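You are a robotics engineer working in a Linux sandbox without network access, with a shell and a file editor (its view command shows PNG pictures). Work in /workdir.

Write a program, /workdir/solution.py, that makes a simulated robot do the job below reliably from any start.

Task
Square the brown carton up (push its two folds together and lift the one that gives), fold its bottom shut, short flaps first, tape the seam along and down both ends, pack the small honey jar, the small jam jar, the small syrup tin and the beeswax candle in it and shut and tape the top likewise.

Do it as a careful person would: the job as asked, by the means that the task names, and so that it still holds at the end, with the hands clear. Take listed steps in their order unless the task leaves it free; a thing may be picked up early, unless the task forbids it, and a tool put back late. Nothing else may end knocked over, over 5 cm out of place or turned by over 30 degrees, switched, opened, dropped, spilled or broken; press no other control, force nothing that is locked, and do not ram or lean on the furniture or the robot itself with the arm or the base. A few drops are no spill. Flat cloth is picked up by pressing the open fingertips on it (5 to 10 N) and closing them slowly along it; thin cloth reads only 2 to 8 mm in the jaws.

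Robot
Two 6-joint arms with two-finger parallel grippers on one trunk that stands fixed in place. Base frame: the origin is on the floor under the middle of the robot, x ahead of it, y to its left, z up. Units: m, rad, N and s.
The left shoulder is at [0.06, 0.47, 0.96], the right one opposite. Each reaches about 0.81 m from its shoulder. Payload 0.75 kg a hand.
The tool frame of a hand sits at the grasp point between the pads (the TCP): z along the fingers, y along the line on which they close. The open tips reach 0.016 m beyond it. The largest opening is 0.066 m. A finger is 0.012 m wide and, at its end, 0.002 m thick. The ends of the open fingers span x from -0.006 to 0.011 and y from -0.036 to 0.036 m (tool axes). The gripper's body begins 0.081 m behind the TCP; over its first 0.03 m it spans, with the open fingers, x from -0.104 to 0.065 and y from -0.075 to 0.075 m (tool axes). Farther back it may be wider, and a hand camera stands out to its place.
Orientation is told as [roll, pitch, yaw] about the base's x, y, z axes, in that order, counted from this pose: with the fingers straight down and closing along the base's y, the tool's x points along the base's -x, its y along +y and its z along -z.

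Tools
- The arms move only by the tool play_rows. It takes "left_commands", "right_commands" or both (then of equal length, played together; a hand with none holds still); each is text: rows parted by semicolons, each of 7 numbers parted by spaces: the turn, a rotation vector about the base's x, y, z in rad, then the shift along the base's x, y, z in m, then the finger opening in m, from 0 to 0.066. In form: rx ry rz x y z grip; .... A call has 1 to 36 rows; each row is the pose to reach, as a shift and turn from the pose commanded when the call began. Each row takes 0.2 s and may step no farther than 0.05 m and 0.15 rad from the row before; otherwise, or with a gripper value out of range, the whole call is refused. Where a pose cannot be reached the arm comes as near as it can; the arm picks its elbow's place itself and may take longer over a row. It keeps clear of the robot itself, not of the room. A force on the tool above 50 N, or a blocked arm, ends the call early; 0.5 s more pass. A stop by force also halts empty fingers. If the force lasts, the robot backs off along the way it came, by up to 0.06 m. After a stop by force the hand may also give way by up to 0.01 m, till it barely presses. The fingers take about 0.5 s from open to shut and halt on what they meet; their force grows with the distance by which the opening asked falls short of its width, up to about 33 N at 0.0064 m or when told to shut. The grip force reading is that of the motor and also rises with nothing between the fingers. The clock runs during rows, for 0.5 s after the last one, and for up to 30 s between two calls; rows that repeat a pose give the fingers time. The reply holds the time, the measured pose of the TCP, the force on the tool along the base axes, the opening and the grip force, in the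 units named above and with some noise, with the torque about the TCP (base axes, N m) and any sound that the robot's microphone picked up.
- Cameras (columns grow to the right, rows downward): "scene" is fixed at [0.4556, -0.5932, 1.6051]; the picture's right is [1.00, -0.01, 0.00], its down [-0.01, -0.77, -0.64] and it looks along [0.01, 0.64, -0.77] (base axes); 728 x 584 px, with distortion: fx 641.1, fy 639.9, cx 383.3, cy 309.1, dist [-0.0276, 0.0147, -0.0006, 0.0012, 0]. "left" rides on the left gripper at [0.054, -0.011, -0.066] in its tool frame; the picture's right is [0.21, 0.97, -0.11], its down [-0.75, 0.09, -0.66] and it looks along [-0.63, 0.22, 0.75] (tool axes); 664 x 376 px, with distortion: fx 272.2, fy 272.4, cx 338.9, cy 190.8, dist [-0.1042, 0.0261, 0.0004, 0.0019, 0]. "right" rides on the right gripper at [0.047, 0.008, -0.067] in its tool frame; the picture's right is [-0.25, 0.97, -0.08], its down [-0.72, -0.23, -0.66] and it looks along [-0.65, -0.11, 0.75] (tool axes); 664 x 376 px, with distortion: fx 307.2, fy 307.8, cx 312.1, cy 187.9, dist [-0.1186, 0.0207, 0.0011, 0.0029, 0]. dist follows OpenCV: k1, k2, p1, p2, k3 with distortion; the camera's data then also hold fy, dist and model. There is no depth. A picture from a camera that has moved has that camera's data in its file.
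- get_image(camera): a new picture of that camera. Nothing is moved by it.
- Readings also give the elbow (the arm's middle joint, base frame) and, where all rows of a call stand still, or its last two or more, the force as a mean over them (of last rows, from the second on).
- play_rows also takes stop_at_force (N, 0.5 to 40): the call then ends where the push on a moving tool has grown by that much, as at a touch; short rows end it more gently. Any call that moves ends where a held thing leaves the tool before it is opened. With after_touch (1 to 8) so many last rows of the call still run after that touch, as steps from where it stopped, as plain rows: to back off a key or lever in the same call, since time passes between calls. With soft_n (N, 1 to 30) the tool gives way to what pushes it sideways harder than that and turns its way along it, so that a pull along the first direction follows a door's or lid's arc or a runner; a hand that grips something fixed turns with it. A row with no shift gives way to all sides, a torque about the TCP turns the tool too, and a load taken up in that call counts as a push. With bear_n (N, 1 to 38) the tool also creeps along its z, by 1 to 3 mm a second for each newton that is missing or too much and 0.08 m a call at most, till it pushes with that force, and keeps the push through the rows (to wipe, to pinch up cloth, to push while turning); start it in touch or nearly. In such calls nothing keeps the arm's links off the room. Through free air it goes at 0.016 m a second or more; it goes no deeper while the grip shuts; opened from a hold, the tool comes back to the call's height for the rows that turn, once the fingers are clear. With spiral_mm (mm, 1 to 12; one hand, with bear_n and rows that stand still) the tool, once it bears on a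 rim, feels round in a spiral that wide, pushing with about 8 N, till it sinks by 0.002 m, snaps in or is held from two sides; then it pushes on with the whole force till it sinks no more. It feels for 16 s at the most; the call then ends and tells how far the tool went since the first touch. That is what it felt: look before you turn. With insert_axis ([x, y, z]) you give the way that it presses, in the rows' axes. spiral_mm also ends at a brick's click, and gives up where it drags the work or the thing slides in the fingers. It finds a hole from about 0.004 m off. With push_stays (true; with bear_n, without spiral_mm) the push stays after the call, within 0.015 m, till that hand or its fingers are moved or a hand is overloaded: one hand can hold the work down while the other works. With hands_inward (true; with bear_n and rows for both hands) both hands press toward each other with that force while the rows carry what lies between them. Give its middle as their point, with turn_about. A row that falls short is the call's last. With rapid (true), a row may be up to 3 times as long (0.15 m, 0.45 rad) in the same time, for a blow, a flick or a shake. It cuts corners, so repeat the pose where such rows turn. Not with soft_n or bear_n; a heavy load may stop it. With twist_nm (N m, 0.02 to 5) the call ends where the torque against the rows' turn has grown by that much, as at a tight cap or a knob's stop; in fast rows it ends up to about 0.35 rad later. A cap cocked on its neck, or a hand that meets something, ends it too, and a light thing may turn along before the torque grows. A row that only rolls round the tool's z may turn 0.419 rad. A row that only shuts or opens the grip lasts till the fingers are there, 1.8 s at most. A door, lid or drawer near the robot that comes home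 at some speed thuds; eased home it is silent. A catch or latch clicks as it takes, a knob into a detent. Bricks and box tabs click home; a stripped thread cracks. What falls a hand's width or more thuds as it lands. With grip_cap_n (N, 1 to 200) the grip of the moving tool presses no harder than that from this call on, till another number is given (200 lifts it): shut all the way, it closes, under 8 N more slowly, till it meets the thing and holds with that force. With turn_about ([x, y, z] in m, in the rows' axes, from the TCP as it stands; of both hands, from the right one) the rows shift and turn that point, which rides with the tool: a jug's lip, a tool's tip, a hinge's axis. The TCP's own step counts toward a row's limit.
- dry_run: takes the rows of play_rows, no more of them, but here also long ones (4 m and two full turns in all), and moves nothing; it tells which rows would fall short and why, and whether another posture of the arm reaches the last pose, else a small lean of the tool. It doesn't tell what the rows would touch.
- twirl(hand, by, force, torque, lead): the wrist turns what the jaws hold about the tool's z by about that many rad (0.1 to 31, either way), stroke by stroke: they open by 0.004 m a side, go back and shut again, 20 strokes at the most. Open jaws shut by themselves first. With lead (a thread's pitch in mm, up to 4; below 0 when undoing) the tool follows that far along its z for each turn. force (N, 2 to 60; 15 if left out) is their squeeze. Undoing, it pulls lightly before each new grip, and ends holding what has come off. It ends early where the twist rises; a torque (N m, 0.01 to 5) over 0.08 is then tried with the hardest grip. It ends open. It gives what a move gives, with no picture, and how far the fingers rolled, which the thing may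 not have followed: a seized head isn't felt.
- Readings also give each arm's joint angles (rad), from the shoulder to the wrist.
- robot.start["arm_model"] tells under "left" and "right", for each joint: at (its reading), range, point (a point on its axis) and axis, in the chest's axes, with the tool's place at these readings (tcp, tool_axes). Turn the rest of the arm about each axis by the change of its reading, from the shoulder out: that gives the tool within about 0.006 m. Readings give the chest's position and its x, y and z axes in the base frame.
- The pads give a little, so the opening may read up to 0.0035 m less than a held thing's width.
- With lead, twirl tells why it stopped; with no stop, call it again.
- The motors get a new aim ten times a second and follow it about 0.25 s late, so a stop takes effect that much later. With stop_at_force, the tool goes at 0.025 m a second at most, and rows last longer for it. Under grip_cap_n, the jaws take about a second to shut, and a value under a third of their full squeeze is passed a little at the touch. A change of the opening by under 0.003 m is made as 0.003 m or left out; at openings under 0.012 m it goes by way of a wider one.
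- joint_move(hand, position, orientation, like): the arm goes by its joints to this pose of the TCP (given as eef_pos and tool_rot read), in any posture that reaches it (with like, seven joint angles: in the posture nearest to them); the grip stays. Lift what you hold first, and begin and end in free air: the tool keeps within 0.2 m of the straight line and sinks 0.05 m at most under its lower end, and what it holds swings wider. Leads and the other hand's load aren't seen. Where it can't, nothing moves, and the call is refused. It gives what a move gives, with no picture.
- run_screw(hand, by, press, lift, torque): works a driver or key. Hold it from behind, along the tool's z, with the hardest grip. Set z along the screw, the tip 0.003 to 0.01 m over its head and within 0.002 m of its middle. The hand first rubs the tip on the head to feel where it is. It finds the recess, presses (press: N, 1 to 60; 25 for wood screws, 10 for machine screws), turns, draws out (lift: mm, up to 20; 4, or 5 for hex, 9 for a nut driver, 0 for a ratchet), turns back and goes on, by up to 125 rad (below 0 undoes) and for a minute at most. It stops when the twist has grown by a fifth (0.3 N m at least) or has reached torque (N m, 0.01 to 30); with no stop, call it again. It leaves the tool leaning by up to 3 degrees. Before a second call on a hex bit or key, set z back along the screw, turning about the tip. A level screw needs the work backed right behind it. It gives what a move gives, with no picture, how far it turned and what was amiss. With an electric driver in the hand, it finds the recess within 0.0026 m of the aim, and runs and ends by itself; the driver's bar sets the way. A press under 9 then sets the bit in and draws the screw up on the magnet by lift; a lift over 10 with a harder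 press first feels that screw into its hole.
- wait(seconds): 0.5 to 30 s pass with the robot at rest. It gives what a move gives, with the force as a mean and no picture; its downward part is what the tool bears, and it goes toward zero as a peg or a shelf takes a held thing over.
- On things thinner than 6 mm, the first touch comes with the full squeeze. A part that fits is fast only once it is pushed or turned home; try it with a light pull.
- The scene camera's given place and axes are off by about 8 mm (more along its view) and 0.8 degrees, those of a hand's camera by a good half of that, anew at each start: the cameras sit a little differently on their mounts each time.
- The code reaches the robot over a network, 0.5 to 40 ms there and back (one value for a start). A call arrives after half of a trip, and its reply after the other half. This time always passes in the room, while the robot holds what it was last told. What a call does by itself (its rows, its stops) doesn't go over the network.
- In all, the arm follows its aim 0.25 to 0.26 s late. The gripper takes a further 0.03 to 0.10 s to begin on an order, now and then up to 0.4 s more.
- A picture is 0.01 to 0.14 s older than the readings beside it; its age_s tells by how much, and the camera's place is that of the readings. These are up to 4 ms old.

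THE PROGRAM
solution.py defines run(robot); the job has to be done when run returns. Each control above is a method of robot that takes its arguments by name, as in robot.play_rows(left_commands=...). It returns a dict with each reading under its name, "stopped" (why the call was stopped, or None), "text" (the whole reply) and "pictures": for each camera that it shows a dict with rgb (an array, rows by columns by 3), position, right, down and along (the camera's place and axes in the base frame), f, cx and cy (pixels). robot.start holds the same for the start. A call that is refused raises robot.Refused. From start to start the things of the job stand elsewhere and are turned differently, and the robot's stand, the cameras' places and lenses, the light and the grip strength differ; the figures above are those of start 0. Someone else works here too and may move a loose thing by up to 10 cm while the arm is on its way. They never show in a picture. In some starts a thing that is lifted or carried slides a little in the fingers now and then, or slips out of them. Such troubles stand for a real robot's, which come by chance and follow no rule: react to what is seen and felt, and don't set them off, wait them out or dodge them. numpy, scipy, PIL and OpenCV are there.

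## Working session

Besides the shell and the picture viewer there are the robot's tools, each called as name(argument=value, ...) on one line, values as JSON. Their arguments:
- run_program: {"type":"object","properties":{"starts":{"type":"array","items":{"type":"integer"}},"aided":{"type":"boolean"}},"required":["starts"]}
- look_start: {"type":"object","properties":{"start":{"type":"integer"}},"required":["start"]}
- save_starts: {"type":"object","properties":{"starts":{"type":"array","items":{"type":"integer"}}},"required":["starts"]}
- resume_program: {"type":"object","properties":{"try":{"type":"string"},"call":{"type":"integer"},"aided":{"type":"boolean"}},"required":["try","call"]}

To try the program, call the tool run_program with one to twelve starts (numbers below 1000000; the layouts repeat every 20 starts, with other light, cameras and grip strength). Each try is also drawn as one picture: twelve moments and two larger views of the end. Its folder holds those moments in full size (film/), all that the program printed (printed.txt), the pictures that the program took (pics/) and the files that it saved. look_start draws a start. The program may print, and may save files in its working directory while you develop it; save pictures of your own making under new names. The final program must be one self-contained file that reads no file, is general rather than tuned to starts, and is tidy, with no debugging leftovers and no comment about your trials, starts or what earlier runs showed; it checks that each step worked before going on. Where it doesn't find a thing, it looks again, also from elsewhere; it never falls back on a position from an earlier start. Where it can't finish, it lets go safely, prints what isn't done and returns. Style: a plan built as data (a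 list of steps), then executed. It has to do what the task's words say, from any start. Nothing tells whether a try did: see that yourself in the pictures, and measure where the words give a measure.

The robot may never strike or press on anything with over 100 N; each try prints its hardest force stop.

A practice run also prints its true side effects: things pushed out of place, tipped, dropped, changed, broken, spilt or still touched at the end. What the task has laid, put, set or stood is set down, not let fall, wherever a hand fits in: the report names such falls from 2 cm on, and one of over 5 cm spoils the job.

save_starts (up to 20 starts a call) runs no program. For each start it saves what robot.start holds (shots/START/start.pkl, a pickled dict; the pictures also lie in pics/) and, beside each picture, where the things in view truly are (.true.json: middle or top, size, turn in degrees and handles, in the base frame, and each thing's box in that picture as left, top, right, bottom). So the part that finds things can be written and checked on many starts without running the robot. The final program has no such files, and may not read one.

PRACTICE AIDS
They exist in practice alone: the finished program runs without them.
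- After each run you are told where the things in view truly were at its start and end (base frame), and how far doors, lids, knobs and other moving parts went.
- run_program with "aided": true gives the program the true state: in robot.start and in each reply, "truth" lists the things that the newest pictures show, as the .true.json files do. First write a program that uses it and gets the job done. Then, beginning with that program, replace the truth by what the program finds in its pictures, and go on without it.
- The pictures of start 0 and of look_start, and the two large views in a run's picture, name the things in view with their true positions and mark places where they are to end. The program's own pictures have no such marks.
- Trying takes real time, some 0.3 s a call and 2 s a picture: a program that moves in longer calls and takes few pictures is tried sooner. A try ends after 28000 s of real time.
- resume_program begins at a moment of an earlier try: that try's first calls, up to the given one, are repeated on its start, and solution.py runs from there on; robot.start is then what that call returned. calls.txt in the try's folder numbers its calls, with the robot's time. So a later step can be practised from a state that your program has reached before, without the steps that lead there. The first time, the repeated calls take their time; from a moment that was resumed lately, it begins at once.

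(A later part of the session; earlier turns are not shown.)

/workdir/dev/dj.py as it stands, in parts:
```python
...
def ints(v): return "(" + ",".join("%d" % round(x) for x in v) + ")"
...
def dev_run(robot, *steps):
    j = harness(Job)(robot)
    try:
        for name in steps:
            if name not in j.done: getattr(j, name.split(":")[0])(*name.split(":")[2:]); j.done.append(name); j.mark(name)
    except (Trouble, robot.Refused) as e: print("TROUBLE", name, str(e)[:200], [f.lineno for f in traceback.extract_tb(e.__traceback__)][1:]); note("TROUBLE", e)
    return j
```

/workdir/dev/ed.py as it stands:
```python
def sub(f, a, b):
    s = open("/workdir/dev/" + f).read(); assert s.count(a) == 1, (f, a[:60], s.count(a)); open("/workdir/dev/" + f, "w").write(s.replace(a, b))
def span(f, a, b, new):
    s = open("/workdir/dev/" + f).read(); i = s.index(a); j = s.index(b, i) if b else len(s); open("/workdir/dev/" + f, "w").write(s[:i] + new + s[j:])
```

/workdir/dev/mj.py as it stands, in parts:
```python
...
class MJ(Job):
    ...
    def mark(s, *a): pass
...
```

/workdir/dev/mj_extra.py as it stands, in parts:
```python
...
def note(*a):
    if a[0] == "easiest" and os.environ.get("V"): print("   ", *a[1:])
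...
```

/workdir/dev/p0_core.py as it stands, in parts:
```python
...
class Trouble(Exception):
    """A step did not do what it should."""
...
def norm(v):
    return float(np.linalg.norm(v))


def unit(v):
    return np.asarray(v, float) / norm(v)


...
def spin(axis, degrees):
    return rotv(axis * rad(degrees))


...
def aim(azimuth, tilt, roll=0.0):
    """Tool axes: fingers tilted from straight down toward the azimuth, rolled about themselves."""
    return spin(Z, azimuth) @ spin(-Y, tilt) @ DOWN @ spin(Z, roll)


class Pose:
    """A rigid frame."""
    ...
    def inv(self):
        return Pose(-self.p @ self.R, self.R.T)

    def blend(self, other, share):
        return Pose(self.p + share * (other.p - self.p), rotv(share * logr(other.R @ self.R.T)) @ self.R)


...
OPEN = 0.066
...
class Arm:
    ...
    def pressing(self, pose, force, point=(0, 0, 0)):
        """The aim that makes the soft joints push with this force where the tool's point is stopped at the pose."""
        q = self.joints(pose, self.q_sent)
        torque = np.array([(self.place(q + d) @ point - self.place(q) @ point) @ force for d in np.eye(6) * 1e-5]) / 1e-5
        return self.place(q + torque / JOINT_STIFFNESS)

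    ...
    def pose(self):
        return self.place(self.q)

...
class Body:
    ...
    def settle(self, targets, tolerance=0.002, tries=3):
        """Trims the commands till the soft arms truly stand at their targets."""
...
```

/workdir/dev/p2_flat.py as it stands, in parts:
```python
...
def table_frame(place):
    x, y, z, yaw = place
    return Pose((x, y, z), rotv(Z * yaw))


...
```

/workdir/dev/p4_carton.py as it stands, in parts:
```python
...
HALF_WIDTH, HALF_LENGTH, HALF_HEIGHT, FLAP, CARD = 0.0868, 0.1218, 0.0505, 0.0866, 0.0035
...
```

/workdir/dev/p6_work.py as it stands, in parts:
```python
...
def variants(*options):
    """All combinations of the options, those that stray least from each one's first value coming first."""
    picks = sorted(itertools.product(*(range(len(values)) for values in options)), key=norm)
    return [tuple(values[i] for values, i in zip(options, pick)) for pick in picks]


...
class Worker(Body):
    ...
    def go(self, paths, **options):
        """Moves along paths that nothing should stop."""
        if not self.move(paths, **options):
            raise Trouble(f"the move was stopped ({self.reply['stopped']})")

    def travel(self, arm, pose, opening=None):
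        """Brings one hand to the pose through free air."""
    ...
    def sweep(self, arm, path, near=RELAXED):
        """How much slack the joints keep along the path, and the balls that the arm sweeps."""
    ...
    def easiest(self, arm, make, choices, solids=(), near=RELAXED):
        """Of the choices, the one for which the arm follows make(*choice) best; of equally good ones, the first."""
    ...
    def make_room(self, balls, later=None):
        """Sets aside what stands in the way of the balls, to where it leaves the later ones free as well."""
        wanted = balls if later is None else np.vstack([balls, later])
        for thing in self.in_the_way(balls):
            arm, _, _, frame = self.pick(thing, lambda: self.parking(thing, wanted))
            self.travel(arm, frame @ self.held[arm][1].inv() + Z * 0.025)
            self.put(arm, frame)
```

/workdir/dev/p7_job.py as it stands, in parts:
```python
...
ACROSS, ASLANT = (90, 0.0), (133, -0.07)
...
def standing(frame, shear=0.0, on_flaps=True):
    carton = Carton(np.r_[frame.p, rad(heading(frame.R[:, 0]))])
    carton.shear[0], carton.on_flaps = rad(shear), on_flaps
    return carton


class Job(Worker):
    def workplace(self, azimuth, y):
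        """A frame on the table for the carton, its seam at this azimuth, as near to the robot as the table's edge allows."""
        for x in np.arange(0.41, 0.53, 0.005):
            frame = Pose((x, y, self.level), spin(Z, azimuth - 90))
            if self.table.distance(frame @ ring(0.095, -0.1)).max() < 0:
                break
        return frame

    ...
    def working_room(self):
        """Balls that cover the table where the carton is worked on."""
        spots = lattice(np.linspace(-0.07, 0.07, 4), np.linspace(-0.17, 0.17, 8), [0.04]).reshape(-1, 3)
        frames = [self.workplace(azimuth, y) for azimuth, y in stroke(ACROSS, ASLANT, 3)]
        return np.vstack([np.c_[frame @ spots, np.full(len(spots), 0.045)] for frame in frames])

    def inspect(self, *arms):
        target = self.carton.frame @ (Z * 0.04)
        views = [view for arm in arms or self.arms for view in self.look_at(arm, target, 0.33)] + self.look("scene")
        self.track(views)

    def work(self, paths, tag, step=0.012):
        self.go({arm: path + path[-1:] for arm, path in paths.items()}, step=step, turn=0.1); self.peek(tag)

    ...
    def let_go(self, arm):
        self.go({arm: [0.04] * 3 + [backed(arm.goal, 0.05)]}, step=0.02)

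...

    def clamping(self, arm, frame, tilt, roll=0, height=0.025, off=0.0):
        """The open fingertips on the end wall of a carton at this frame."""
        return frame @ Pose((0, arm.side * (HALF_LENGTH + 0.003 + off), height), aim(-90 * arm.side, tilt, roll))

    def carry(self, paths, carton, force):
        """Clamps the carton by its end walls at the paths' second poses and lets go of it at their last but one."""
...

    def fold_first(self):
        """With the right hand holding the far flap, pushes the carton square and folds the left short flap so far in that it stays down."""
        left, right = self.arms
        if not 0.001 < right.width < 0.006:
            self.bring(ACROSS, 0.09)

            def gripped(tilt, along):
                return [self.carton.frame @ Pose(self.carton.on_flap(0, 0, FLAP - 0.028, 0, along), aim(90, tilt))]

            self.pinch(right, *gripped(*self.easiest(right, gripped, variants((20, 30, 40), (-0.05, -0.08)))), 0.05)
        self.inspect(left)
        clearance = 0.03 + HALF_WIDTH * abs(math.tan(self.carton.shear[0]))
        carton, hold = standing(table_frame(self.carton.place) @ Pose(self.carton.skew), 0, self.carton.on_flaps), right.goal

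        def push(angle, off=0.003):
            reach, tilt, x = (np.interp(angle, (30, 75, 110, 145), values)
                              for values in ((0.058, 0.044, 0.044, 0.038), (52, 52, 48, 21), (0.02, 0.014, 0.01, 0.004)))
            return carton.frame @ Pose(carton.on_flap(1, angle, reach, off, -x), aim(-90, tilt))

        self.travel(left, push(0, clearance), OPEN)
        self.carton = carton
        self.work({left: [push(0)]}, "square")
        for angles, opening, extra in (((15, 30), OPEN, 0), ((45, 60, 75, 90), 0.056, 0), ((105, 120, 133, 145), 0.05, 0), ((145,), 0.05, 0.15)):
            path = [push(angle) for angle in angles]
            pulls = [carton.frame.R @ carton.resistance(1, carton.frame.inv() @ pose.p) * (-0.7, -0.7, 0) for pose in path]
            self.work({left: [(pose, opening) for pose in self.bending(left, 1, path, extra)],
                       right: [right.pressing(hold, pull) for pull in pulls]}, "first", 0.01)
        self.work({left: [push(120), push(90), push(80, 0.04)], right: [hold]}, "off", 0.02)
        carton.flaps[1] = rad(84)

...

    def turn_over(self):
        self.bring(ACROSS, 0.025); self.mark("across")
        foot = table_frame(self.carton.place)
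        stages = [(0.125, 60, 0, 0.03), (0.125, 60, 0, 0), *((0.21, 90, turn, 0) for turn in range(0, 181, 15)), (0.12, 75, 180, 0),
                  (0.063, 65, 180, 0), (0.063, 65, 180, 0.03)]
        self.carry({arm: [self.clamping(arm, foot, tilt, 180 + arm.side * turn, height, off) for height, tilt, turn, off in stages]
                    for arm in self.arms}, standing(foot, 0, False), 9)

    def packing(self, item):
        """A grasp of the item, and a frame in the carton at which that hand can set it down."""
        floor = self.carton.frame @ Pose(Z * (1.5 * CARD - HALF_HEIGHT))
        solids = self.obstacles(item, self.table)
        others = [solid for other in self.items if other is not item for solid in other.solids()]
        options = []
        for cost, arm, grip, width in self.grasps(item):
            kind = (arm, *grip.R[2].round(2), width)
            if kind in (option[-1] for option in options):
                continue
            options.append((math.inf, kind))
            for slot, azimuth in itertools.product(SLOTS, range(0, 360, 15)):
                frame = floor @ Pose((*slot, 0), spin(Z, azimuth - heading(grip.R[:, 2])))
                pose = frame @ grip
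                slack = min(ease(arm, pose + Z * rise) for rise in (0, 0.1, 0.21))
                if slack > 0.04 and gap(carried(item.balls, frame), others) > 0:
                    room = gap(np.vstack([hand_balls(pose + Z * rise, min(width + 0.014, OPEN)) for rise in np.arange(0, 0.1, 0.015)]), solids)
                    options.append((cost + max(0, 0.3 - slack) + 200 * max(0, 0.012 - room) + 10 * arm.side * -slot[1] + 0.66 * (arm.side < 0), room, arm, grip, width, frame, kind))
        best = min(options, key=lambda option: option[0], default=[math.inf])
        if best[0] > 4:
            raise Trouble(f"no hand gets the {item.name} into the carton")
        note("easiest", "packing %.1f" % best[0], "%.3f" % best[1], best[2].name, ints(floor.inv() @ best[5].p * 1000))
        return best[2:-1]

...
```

resume_program(try="070_start27", call=122, aided=true)

```text
start 27: the program ran to its end; ended at 215 s after 33 calls; force stops 0; side effects: none; picture: runs/071_start27/film.png
truly, at the start (base frame, m): small honey jar middle [0.351, 0.247, 0.775], turned -174.0 degrees; brown carton inside top [0.392, 0.017, 0.829], turned -102.0 degrees; small jam jar middle [0.483, 0.26, 0.772], turned 170.0 degrees; small syrup tin middle [0.303, -0.389, 0.776], turned 125.0 degrees; beeswax candle middle [0.565, -0.293, 0.77], turned 32.0 degrees; brown carton left bottom flap middle [0.354, 0.061, 0.75], turned to 0.0 degrees (shut 90.0, open 0.0); brown carton front bottom flap middle [0.343, 0.027, 0.743], turned to 0.0 degrees (shut 90.0, open 0.0); brown carton left wall middle [0.442, 0.042, 0.75], turned to 2.0 degrees (shut 90.0, open 0.0); brown carton back bottom flap middle [0.308, -0.139, 0.752], turned to 0.0 degrees (shut 90.0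, open 0.0); brown carton right bottom flap middle [0.305, -0.174, 0.746], turned to -0.0 degrees (shut 90.0, open 0.0); brown carton left top flap middle [0.53, 0.024, 0.75], turned to 0.0 degrees (shut 90.0, open 0.0); brown carton back wall middle [0.4, -0.158, 0.752], turned to 178.0 degrees (shut 90.0, open 0.0); brown carton front top flap middle [0.527, -0.011, 0.743], turned to 0.0 degrees (shut 90.0, open 0.0); brown carton right wall middle [0.393, -0.193, 0.746], turned to 2.0 degrees (shut 90.0, open 0.0); brown carton back top flap middle [0.492, -0.178, 0.752], turned to 0.0 degrees (shut 90.0, open 0.0); brown carton right top flap middle [0.481, -0.211, 0.746], turned to -0.0 degrees (shut 90.0, open 0.0)
truly, at the end (base frame, m): brown carton middle [0.401, -0.086, 0.877], turned -46.0 degrees; small honey jar middle [0.298, 0.271, 0.775], turned -174.0 degrees; brown carton inside top [0.463, -0.025, 0.922], turned -46.0 degrees; small jam jar middle [0.415, 0.287, 0.772], turned 170.0 degrees; small syrup tin middle [0.303, -0.389, 0.776], turned 125.0 degrees; beeswax candle middle [0.565, -0.293, 0.77], turned 32.0 degrees; brown carton left bottom flap middle [0.41, 0.028, 0.926], turned to 87.9 degrees (shut 90.0, open 0.0); brown carton front bottom flap middle [0.401, -0.086, 0.971], turned to 0.3 degrees (shut 90.0, open 0.0); brown carton left wall middle [0.381, 0.06, 0.877], turned to 87.7 degrees (shut 90.0, open 0.0); brown carton back bottom flap middle [0.53, 0.03, 0.971], turned to 0.4 degrees (shut 90.0, open 0.0); brown carton right bottom flap middle [0.55, -0.115, 0.967], turned to 0.0 degrees (shut 90.0, open 0.0); brown carton back wall middle [0.53, 0.03, 0.877], turned to 92.3 degrees (shut 90.0, open 0.0); brown carton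 left top flap middle [0.381, 0.06, 0.787], turned to 0.0 degrees (shut 90.0, open 0.0); brown carton right wall middle [0.55, -0.115, 0.877], turned to 87.7 degrees (shut 90.0, open 0.0); brown carton front top flap middle [0.401, -0.085, 0.784], turned to 0.9 degrees (shut 90.0, open 0.0); brown carton back top flap middle [0.53, 0.031, 0.784], turned to -0.7 degrees (shut 90.0, open 0.0)
truly, parts that move: brown carton left bottom flap turns from 90 (shut) to 0 (open) degrees: 0 at the start, 0 to 95.6 on the way, 87.9 at the end; brown carton front bottom flap turns from 90 (shut) to 0 (open) degrees: 0 at the start, 0 to 0.3 on the way, 0.3 at the end; brown carton left wall turns from 90 (shut) to 0 (open) degrees: 2 at the start, 2 to 90.2 on the way, 87.7 at the end; brown carton back bottom flap turns from 90 (shut) to 0 (open) degrees: 0 at the start, -1.2 to 0.5 on the way, 0.4 at the end; brown carton right bottom flap turns from 90 (shut) to 0 (open) degrees: -0 at the start, -0 to -0 on the way, 0 at the end; brown carton left top flap turns from 90 (shut) to 0 (open) degrees: 0 at the start, 0 to 0 on the way, 0 at the end; brown carton back wall turns from 90 (shut) to 0 (open) degrees: 178 at the start, 89.8 to 178 on the way, 92.3 at the end; brown carton front top flap turns from 90 (shut) to 0 (open) degrees: 0 at the start, 0 to 3.1 on the way, 0.9 at the end
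resumed 070_start27 fold_first 0.0003
TROUBLE fold_long the right hand finds no way to do it [1508, 1469, 1165]
```

```bash
cd /workdir; sed -i 's/fi; done$/fi; done | grep -v easiest | sed -e ":a;N;\\$!ba;s\/\\n    (\/ | (\/g"/' dev/nt; dev/nt 71 - | head -70
```

```text
== 071_start27
guess (1,-8,0) yaw0 sh0/-3 fl(0,84,0,0)/(0,96,0,0) dz-2
clamped L(5,127,29) e(9,12,-2) F(-9,21,0) R(2,-127,24) e(4,-11,-5) F(-6,-16,0) lb=88 lw=88 | (1,1,0) yaw-2 sh-3/-2
carried L(102,101,29) e(15,2,-2) F(9,20,1) R(-75,-81,24) e(-4,-10,-5) F(-16,-8,0) lb=88 lw=88 | (1,-16,0) yaw42 sh0/-2
   tips (10,128,29)-1.5 (-2,-127,24)177.8
carried L(84,111,23) e(11,3,-8) F(9,-3,-2) R(-63,-97,25) e(-5,-14,-5) F(-14,-5,0) lb=88 lw=88 | (-12,-10,0) yaw33 sh0/-2
   tips (-2,129,23)-1.4 (-12,-126,25)177.8
carried L(65,118,22) e(8,4,-9) F(7,-2,-2) R(-49,-111,25) e(-4,-17,-4) F(-15,-7,0) lb=88 lw=88 | (-24,-5,0) yaw25 sh0/-2
   tips (-14,129,22)-1.6 (-22,-126,25)177.8
carried L(44,122,21) e(4,5,-11) F(3,0,-2) R(-33,-121,26) e(-3,-20,-4) F(-14,-7,0) lb=88 lw=88 | (-38,0,0) yaw16 sh0/-2
   tips (-29,130,21)-1.6 (-36,-125,26)177.7
carried L(21,122,22) e(1,3,-10) F(1,6,0) R(-18,-129,26) e(-4,-23,-4) F(-14,-6,-1) lb=88 lw=88 | (-52,7,0) yaw6 sh0/-2
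   tips (-44,131,22)-1.9 (-56,-123,26)175.6
carried L(-1,122,26) e(-1,4,-6) F(4,20,-1) R(-2,-132,26) e(-3,-22,-3) F(-17,-3,-1) lb=88 lw=88 | (-62,7,0) yaw-0 sh0/-2
   tips (-63,130,26)0.5 (-64,-125,26)178.1
guess (-62,5,0) yaw-0 sh0/-2 fl(0,96,0,0)/(0,88,0,0) dz-2
TROUBLE the right hand finds no way to do it
```

```bash
cd /workdir/dev; cat > x.py <<'E'
def run(robot):
    s = dev_run(robot); s.let_go(s.right); s.inspect(); F = s.carton.frame
    def log(tag):
        T = s.robot.T; note(tag, *[n[0] + ints(F.inv() @ (s.M @ np.array(T[n + " wall"]["centre"])) * 1000) + "*" * (n + " wall" not in s.robot.fresh) for n in ("left", "right", "back")], *[ints(F.inv() @ a.pose.p * 1000) + ints(a.force @ F.R) for a in s.arms])
    def at(shift, f, tilt, n=1, step=0.012):
        s.go({a: [a.pressing(s.clamping(a, F @ Pose(shift), tilt), F.R[:, 1] * -a.side * f)] * n for a in s.arms}, step=step); log("%s f%d t%d" % (shift, f, tilt))
    for a in s.arms: s.travel(a, s.clamping(a, F, 60, off=0.03), OPEN)
    for f, tilt in ((8, 60), (16, 60), (16, 85)):
        at((0, 0, 0), f, tilt); at((0, 0, 0.03), f, tilt); at((0, 0, 0.03), f, tilt, 10); at((0.03, 0, 0.03), f, tilt); at((0, 0, 0.03), f, tilt); at((0, 0, 0), f, tilt); at((0, 0, 0), -3, tilt)
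E
./mkx x.py
```

```text
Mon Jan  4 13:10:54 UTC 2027
```

resume_program(try="070_start27", call=122, aided=true)

```text
start 27: the program ran to its end; ended at 228 s after 29 calls; force stops 0; side effects: none; picture: runs/072_start27/film.png
truly, at the start (base frame, m): small honey jar middle [0.351, 0.247, 0.775], turned -174.0 degrees; brown carton inside top [0.392, 0.017, 0.829], turned -102.0 degrees; small jam jar middle [0.483, 0.26, 0.772], turned 170.0 degrees; small syrup tin middle [0.303, -0.389, 0.776], turned 125.0 degrees; beeswax candle middle [0.565, -0.293, 0.77], turned 32.0 degrees; brown carton left bottom flap middle [0.354, 0.061, 0.75], turned to 0.0 degrees (shut 90.0, open 0.0); brown carton front bottom flap middle [0.343, 0.027, 0.743], turned to 0.0 degrees (shut 90.0, open 0.0); brown carton left wall middle [0.442, 0.042, 0.75], turned to 2.0 degrees (shut 90.0, open 0.0); brown carton back bottom flap middle [0.308, -0.139, 0.752], turned to 0.0 degrees (shut 90.0, open 0.0); brown carton right bottom flap middle [0.305, -0.174, 0.746], turned to -0.0 degrees (shut 90.0, open 0.0); brown carton left top flap middle [0.53, 0.024, 0.75], turned to 0.0 degrees (shut 90.0, open 0.0); brown carton back wall middle [0.4, -0.158, 0.752], turned to 178.0 degrees (shut 90.0, open 0.0); brown carton front top flap middle [0.527, -0.011, 0.743], turned to 0.0 degrees (shut 90.0, open 0.0); brown carton right wall middle [0.393, -0.193, 0.746], turned to 2.0 degrees (shut 90.0, open 0.0); brown carton back top flap middle [0.492, -0.178, 0.752], turned to 0.0 degrees (shut 90.0, open 0.0); brown carton right top flap middle [0.481, -0.211, 0.746], turned to -0.0 degrees (shut 90.0, open 0.0)
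truly, at the end (base frame, m): brown carton middle [0.333, -0.051, 0.877], turned -88.0 degrees; small honey jar middle [0.298, 0.271, 0.775], turned -174.0 degrees; brown carton inside top [0.42, -0.048, 0.922], turned -88.0 degrees; small jam jar middle [0.415, 0.287, 0.772], turned 170.0 degrees; small syrup tin middle [0.303, -0.389, 0.776], turned 125.0 degrees; beeswax candle middle [0.565, -0.293, 0.77], turned 32.0 degrees; brown carton left wall middle [0.416, 0.071, 0.877], turned to 87.5 degrees (shut 90.0, open 0.0); brown carton right wall middle [0.425, -0.173, 0.877], turned to 87.5 degrees (shut 90.0, open 0.0); brown carton right bottom flap middle [0.425, -0.173, 0.967], turned to 0.0 degrees (shut 90.0, open 0.0); brown carton left bottom flap middle [0.415, 0.028, 0.934], turned to 77.1 degrees (shut 90.0, open 0.0); brown carton right top flap middle [0.425, -0.173, 0.787], turned to 0.0 degrees (shut 90.0, open 0.0); brown carton left top flap middle [0.416, 0.071, 0.787], turned to 0.0 degrees (shut 90.0, open 0.0); brown carton back wall middle [0.507, -0.051, 0.877], turned to 92.5 degrees (shut 90.0, open 0.0); brown carton front bottom flap middle [0.333, -0.051, 0.971], turned to -0.9 degrees (shut 90.0, open 0.0); brown carton back bottom flap middle [0.507, -0.051, 0.971], turned to 0.4 degrees (shut 90.0, open 0.0); brown carton front top flap middle [0.333, -0.051, 0.784], turned to -0.6 degrees (shut 90.0, open 0.0)
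truly, parts that move: brown carton left bottom flap turns from 90 (shut) to 0 (open) degrees: 0 at the start, 0 to 95.7 on the way, 77.1 at the end; brown carton front bottom flap turns from 90 (shut) to 0 (open) degrees: 0 at the start, -0.9 to 0.3 on the way, -0.9 at the end; brown carton left wall turns from 90 (shut) to 0 (open) degrees: 2 at the start, 2 to 88 on the way, 87.5 at the end; brown carton back bottom flap turns from 90 (shut) to 0 (open) degrees: 0 at the start, 0 to 0.4 on the way, 0.4 at the end; brown carton right bottom flap turns from 90 (shut) to 0 (open) degrees: -0 at the start, -0 to -0 on the way, 0 at the end; brown carton left top flap turns from 90 (shut) to 0 (open) degrees: 0 at the start, 0 to 0 on the way, 0 at the end; brown carton back wall turns from 90 (shut) to 0 (open) degrees: 178 at the start, 92 to 178 on the way, 92.5 at the end; brown carton front top flap turns from 90 (shut) to 0 (open) degrees: 0 at the start, -0.9 to 1.1 on the way, -0.6 at the end
resumed 070_start27 fold_first 0.0003
```

```bash
cd /workdir; dev/nt 72 - | head -70
```

```text
== 072_start27
guess (1,-8,0) yaw0 sh0/-3 fl(0,84,0,0)/(0,96,0,0) dz-2
(0, 0, 0) f8 t60 l(-4,121,-2) r(4,-124,-2) b(86,-2,-2) (3,125,26)(-9,17,2) (3,-127,26)(-5,-14,2)
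(0, 0, 0.03) f8 t60 l(-4,120,8) r(4,-124,12) b(86,-3,9) (3,125,51)(1,9,-6) (3,-127,56)(1,-10,-6)
(0, 0, 0.03) f8 t60 l(-3,120,8) r(4,-124,13) b(87,-3,10) (3,125,52)(0,10,-7) (3,-127,57)(3,-10,-4)
(0.03, 0, 0.03) f8 t60 l(27,121,12) r(34,-123,13) b(117,-1,13) (33,126,56)(-10,14,0) (32,-126,57)(-9,-11,0)
(0, 0, 0.03) f8 t60 l(-3,121,7) r(4,-123,11) b(87,-2,9) (3,126,51)(11,6,-3) (3,-126,55)(11,-7,-3)
(0, 0, 0) f8 t60 l(2,120,-2) r(8,-124,-2) b(92,-2,-2) (9,125,42)(0,16,16) (7,-127,42)(-1,-17,18)
(0, 0, 0) f-3 t60 l(0,121,-2) r(7,-124,-2) b(90,-2,-2) (3,129,21)(1,0,3) (2,-130,23)(2,-1,3)
(0, 0, 0) f16 t60 l(-1,121,-2) r(8,-123,-2) b(90,-2,-2) (3,125,27)(-4,23,-3) (3,-127,27)(-3,-22,-1)
(0, 0, 0.03) f16 t60 l(0,121,11) r(8,-123,13) b(90,-2,12) (4,125,54)(0,18,-7) (4,-126,57)(0,-19,-6)
(0, 0, 0.03) f16 t60 l(0,121,11) r(8,-123,14) b(90,-2,13) (4,125,54)(-1,18,-8) (4,-125,58)(2,-18,-6)
(0.03, 0, 0.03) f16 t60 l(30,121,15) r(37,-122,13) b(120,-1,15) (34,126,58)(-9,21,0) (32,-125,57)(-8,-19,0)
(0, 0, 0.03) f16 t60 l(1,120,12) r(9,-123,12) b(91,-2,11) (5,125,55)(12,10,-5) (2,-126,56)(10,-14,-3)
(0, 0, 0) f16 t60 l(3,121,-2) r(11,-122,-2) b(94,0,-2) (8,126,42)(1,26,14) (6,-125,42)(-1,-25,17)
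(0, 0, 0) f-3 t60 l(0,122,-2) r(9,-123,-2) b(91,-1,-2) (4,129,22)(2,0,3) (0,-129,20)(2,0,3)
(0, 0, 0) f16 t85 l(1,120,2) r(10,-123,1) b(92,-1,2) (2,123,27)(0,13,3) (0,-125,24)(-5,-15,4)
(0, 0, 0.03) f16 t85 l(0,121,27) r(9,-123,28) b(91,-2,26) (1,123,52)(9,5,-7) (0,-125,51)(5,-8,-6)
(0, 0, 0.03) f16 t85 l(0,121,26) r(9,-123,28) b(91,-2,26) (1,123,51)(10,5,-8) (-1,-125,52)(5,-8,-6)
(0.03, 0, 0.03) f16 t85 l(29,120,33) r(39,-123,33) b(120,-2,33) (30,123,57)(-9,17,4) (29,-125,56)(-8,-14,2)
(0, 0, 0.03) f16 t85 l(0,121,27) r(10,-123,30) b(92,-1,28) (1,124,52)(11,9,-8) (0,-124,54)(8,-11,-6)
(0, 0, 0) f16 t85 l(1,121,2) r(10,-123,2) b(92,-1,2) (2,123,27)(-7,20,3) (0,-124,25)(-7,-16,3)
(0, 0, 0) f-3 t85 l(0,122,-2) r(8,-123,-2) b(90,-1,-2) (0,127,22)(2,-2,3) (0,-128,21)(1,1,3)
```

```bash
cd /workdir/dev
python3 - <<'E'
from ed import *
span("p7_job.py", "    def clamping", "    def fold_first", '''    def carry(self, paths, opening, force, carton):
        """Clamps the carton between both hands at the paths' second poses and lets go of it at their last but one."""
        for arm, path in paths.items():
            self.travel(arm, path[0], opening)
        self.settle({arm: path[0] for arm, path in paths.items()}, 0.003, 1)
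        inward = [unit(b.p - a.p) for a, b in zip(paths[self.left], paths[self.right])][1:]
        self.work({arm: [path[1], arm.pressing(path[1], inward[0] * arm.side * force)] for arm, path in paths.items()}, "clamped")
        self.carton = carton
        self.work({arm: [arm.pressing(pose, way * arm.side * force) for pose, way in zip(path[1:-1], inward)] for arm, path in paths.items()}, "carried")
        self.go({arm: path[-2:] for arm, path in paths.items()}, step=0.01)

    def bring(self, station, leeway):
        """Slides the carton to its workplace with the fingers astride two corners, unless it stands near enough to it."""
        target = self.workplace(*station)
        for _ in range(3):
            self.inspect()
            carton = standing(target, 0, self.carton.on_flaps)
            carton.flaps, start = self.carton.flaps, self.carton.frame
            if max(norm(carton.frame @ end - start @ end) for end in (Y * 0.12, Y * -0.12)) < leeway:
                return
            paths = {}
            for arm in self.arms:
                def sliding(tilt):
                    return [start.blend(carton.frame, share) @ Pose(R=spin(Z, 90 - 90 * arm.side))
                            @ Pose((HALF_WIDTH + out, HALF_LENGTH + out, 0.025), aim(-135, tilt))
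                            for share, out in ((0, 0.015), *((i / 5, -0.013) for i in range(6)), (1, 0.015))]

                paths[arm] = sliding(*self.easiest(arm, sliding, variants((42, 35, 28))))
            self.carry(paths, 0.05, 6, carton)
        raise Trouble("the carton does not stay at its workplace")

''')
span("p7_job.py", "    def turn_over", "    def packing", '''    def flipping(self, start, end):
        """The paths on which the level fingers clamp the end walls, lift the carton and roll it half a turn."""
        stages = [(start, 0.122, 0, 0.03), (start, 0.122, 0, 0), *((start.blend(end, turn / 180), 0.2, turn, 0) for turn in range(0, 181, 15)),
                  (end, 0.069, 180, 0), (end, 0.08, 180, 0.03)]
        return {arm: [foot @ Pose((0, arm.side * (HALF_LENGTH + 0.002 + off), height), aim(-90 * arm.side, 90, 180 + arm.side * (turn - 45)))
                      for foot, height, turn, off in stages] for arm in self.arms}

    def turn_over(self):
        self.bring(ACROSS, 0.025); self.mark("across")
        end = self.workplace(*ACROSS)
        paths = self.flipping(table_frame(self.carton.place), end)
        self.make_room(np.vstack([self.sweep(arm, path)[1] for arm, path in paths.items()]), self.working_room())
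        self.carry(paths, OPEN, 10, standing(end, 0, False))

''')
sub("p7_job.py", '''        return np.vstack([np.c_[frame @ spots, np.full(len(spots), 0.045)] for frame in frames])''',
'''        return np.vstack([np.c_[frame @ spots, np.full(len(spots), 0.045)] for frame in frames]
                         + [self.sweep(arm, path)[1] for arm, path in self.flipping(frames[0], frames[0]).items()])''')
E
./m2 "square_up stand_up fold_first fold_long tape turn_over fold_first:top fold_long:top tape:top"; ./mkd survey square_up stand_up fold_first fold_long tape turn_over
```

```text
0 fold_long the left hand finds no way to do it ['fold_long:220', 'bring:181', 'easiest:173'] hon(40,28)(34,41) jam(42,-26)(52,-34) can(57,-24)(58,-30)
1 fold_long the left hand finds no way to do it ['fold_long:220', 'bring:181', 'easiest:173'] hon(30,-30)(29,-36) jam(47,22)(56,32) syr(36,24)(32,36) can(49,-32)(56,-34)
2 fold_long the left hand finds no way to do it ['fold_long:220', 'bring:181', 'easiest:173'] hon(53,17)(61,18) jam(45,-40)(49,-42) syr(36,23)(32,36)
3 fold_long the left hand finds no way to do it ['fold_long:220', 'bring:181', 'easiest:173'] hon(55,-18)(58,-42) can(48,-19)(49,-45)
4 fold_long the left hand finds no way to do it ['fold_long:220', 'bring:181', 'easiest:173'] hon(52,-23)(59,-28) jam(29,30)(26,32) syr(47,38)(53,44) can(35,-26)(35,-40)
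5 fold_long the left hand finds no way to do it ['fold_long:220', 'bring:181', 'easiest:173'] jam(39,18)(52,32)
6 fold_long the left hand finds no way to do it ['fold_long:220', 'bring:181', 'easiest:173'] jam(53,-22)(62,-24) syr(41,32)(28,36) tap(59,-35)(64,-39)
7 fold_long the left hand finds no way to do it ['fold_long:220', 'bring:181', 'easiest:173'] hon(35,25)(29,36) jam(48,26)(56,29) tap(52,-48)(55,-49)
8 fold_long the left hand finds no way to do it ['fold_long:220', 'bring:181', 'easiest:173'] hon(37,-32)(32,-37) syr(60,22)(58,38) tap(45,-45)(47,-48)
9 fold_long the left hand finds no way to do it ['fold_long:220', 'bring:181', 'easiest:173'] hon(39,23)(52,35) jam(47,24)(61,26) syr(37,-34)(31,-42)
10 fold_long the left hand finds no way to do it ['fold_long:220', 'bring:181', 'easiest:173'] jam(33,31)(31,38) can(38,-32)(31,-37)
11 fold_long the left hand finds no way to do it ['fold_long:220', 'bring:181', 'easiest:173'] hon(37,-36)(32,-40) syr(48,29)(52,32) can(44,16)(56,24)
12 fold_long the left hand finds no way to do it ['fold_long:220', 'bring:181', 'easiest:173'] hon(60,18)(62,23) syr(47,-34)(58,-37)
13 fold_long the left hand finds no way to do it ['fold_long:220', 'bring:181', 'easiest:173'] hon(37,-34)(31,-39) can(45,25)(58,30)
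14 square_up the right arm does not reach [ 0.422 -0.466  0.773] (joints [ 0.01  0.38  2.06  0.    0.7  -3.09]) ['square_up:92', 'make_room:293', 'travel:73', 'go:60'] syr(39,31)(31,38) can(30,-29)(31,-36) tap(42,-42)
15 fold_long the left hand finds no way to do it ['fold_long:220', 'bring:181', 'easiest:173'] hon(36,-37)(34,-43) can(51,20)(56,26)
16 fold_long the left hand finds no way to do it ['fold_long:220', 'bring:181', 'easiest:173'] jam(44,-29)(32,-37) syr(35,28)(31,36)
17 fold_long the left hand finds no way to do it ['fold_long:220', 'bring:181', 'easiest:173'] hon(54,20)(59,30) jam(36,-37)(35,-43)
18 fold_long the left hand finds no way to do it ['fold_long:220', 'bring:181', 'easiest:173'] jam(40,-38)(41,-46) can(41,34)(50,33)
19 fold_long the left hand finds no way to do it ['fold_long:220', 'bring:181', 'easiest:173'] hon(47,24)(52,33) jam(54,16)(64,29) can(41,-32)(32,-39)
ok: 
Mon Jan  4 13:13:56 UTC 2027
```

resume_program(try="070_start27", call=122, aided=true)

```text
start 27: the program ran to its end; ended at 193 s after 6 calls; force stops 0; side effects: none; picture: runs/073_start27/film.png
truly, at the start (base frame, m): small honey jar middle [0.351, 0.247, 0.775], turned -174.0 degrees; brown carton inside top [0.392, 0.017, 0.829], turned -102.0 degrees; small jam jar middle [0.483, 0.26, 0.772], turned 170.0 degrees; small syrup tin middle [0.303, -0.389, 0.776], turned 125.0 degrees; beeswax candle middle [0.565, -0.293, 0.77], turned 32.0 degrees; brown carton left bottom flap middle [0.354, 0.061, 0.75], turned to 0.0 degrees (shut 90.0, open 0.0); brown carton front bottom flap middle [0.343, 0.027, 0.743], turned to 0.0 degrees (shut 90.0, open 0.0); brown carton left wall middle [0.442, 0.042, 0.75], turned to 2.0 degrees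 (shut 90.0, open 0.0); brown carton back bottom flap middle [0.308, -0.139, 0.752], turned to 0.0 degrees (shut 90.0, open 0.0); brown carton right bottom flap middle [0.305, -0.174, 0.746], turned to -0.0 degrees (shut 90.0, open 0.0); brown carton left top flap middle [0.53, 0.024, 0.75], turned to 0.0 degrees (shut 90.0, open 0.0); brown carton back wall middle [0.4, -0.158, 0.752], turned to 178.0 degrees (shut 90.0, open 0.0); brown carton front top flap middle [0.527, -0.011, 0.743], turned to 0.0 degrees (shut 90.0, open 0.0); brown carton right wall middle [0.393, -0.193, 0.746], turned to 2.0 degrees (shut 90.0, open 0.0); brown carton back top flap middle [0.492, -0.178, 0.752], turned to 0.0 degrees (shut 90.0, open 0.0); brown carton right top flap middle [0.481, -0.211, 0.746], turned to -0.0 degrees (shut 90.0, open 0.0)
truly, at the end (base frame, m): brown carton middle [0.329, -0.047, 0.877], turned -90.0 degrees; small honey jar middle [0.298, 0.271, 0.775], turned -174.0 degrees; brown carton inside top [0.416, -0.047, 0.922], turned -90.0 degrees; small jam jar middle [0.415, 0.287, 0.772], turned 170.0 degrees; small syrup tin middle [0.303, -0.389, 0.776], turned 125.0 degrees; beeswax candle middle [0.565, -0.293, 0.77], turned 32.0 degrees; brown carton right bottom flap middle [0.416, -0.172, 0.967], turned to 0.0 degrees (shut 90.0, open 0.0); brown carton front bottom flap middle [0.33, -0.047, 0.971], turned to 0.3 degrees (shut 90.0, open 0.0); brown carton left bottom flap middle [0.415, 0.028, 0.92], turned to 95.6 degrees (shut 90.0, open 0.0); brown carton left wall middle [0.416, 0.071, 0.877], turned to 87.7 degrees (shut 90.0, open 0.0); brown carton right wall middle [0.417, -0.172, 0.877], turned to 87.7 degrees (shut 90.0, open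 0.0); brown carton back bottom flap middle [0.503, -0.054, 0.971], turned to 0.4 degrees (shut 90.0, open 0.0); brown carton left top flap middle [0.416, 0.071, 0.787], turned to 0.0 degrees (shut 90.0, open 0.0); brown carton back wall middle [0.503, -0.054, 0.877], turned to 92.3 degrees (shut 90.0, open 0.0); brown carton right top flap middle [0.416, -0.172, 0.787], turned to 0.0 degrees (shut 90.0, open 0.0); brown carton front top flap middle [0.33, -0.047, 0.784], turned to 1.0 degrees (shut 90.0, open 0.0)
truly, parts that move: brown carton left bottom flap turns from 90 (shut) to 0 (open) degrees: 0 at the start, 0 to 95.7 on the way, 95.6 at the end; brown carton front bottom flap turns from 90 (shut) to 0 (open) degrees: 0 at the start, 0 to 0.3 on the way, 0.3 at the end; brown carton left wall turns from 90 (shut) to 0 (open) degrees: 2 at the start, 2 to 87.7 on the way, 87.7 at the end; brown carton back bottom flap turns from 90 (shut) to 0 (open) degrees: 0 at the start, 0 to 0.4 on the way, 0.4 at the end; brown carton right bottom flap turns from 90 (shut) to 0 (open) degrees: -0 at the start, -0 to -0 on the way, 0 at the end; brown carton left top flap turns from 90 (shut) to 0 (open) degrees: 0 at the start, 0 to 0 on the way, 0 at the end; brown carton back wall turns from 90 (shut) to 0 (open) degrees: 178 at the start, 92.3 to 178 on the way, 92.3 at the end; brown carton front top flap turns from 90 (shut) to 0 (open) degrees: 0 at the start, 0 to 1.1 on the way, 1 at the end
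resumed 070_start27 fold_first 0.0003
TROUBLE fold_long the left hand finds no way to do it [1506, 1467, 1165]
```

```bash
cd /workdir; dev/nt 73 - | head -90
```

```text
== 073_start27
guess (1,-8,0) yaw0 sh0/-3 fl(0,84,0,0)/(0,96,0,0) dz-2
TROUBLE the left hand finds no way to do it
```

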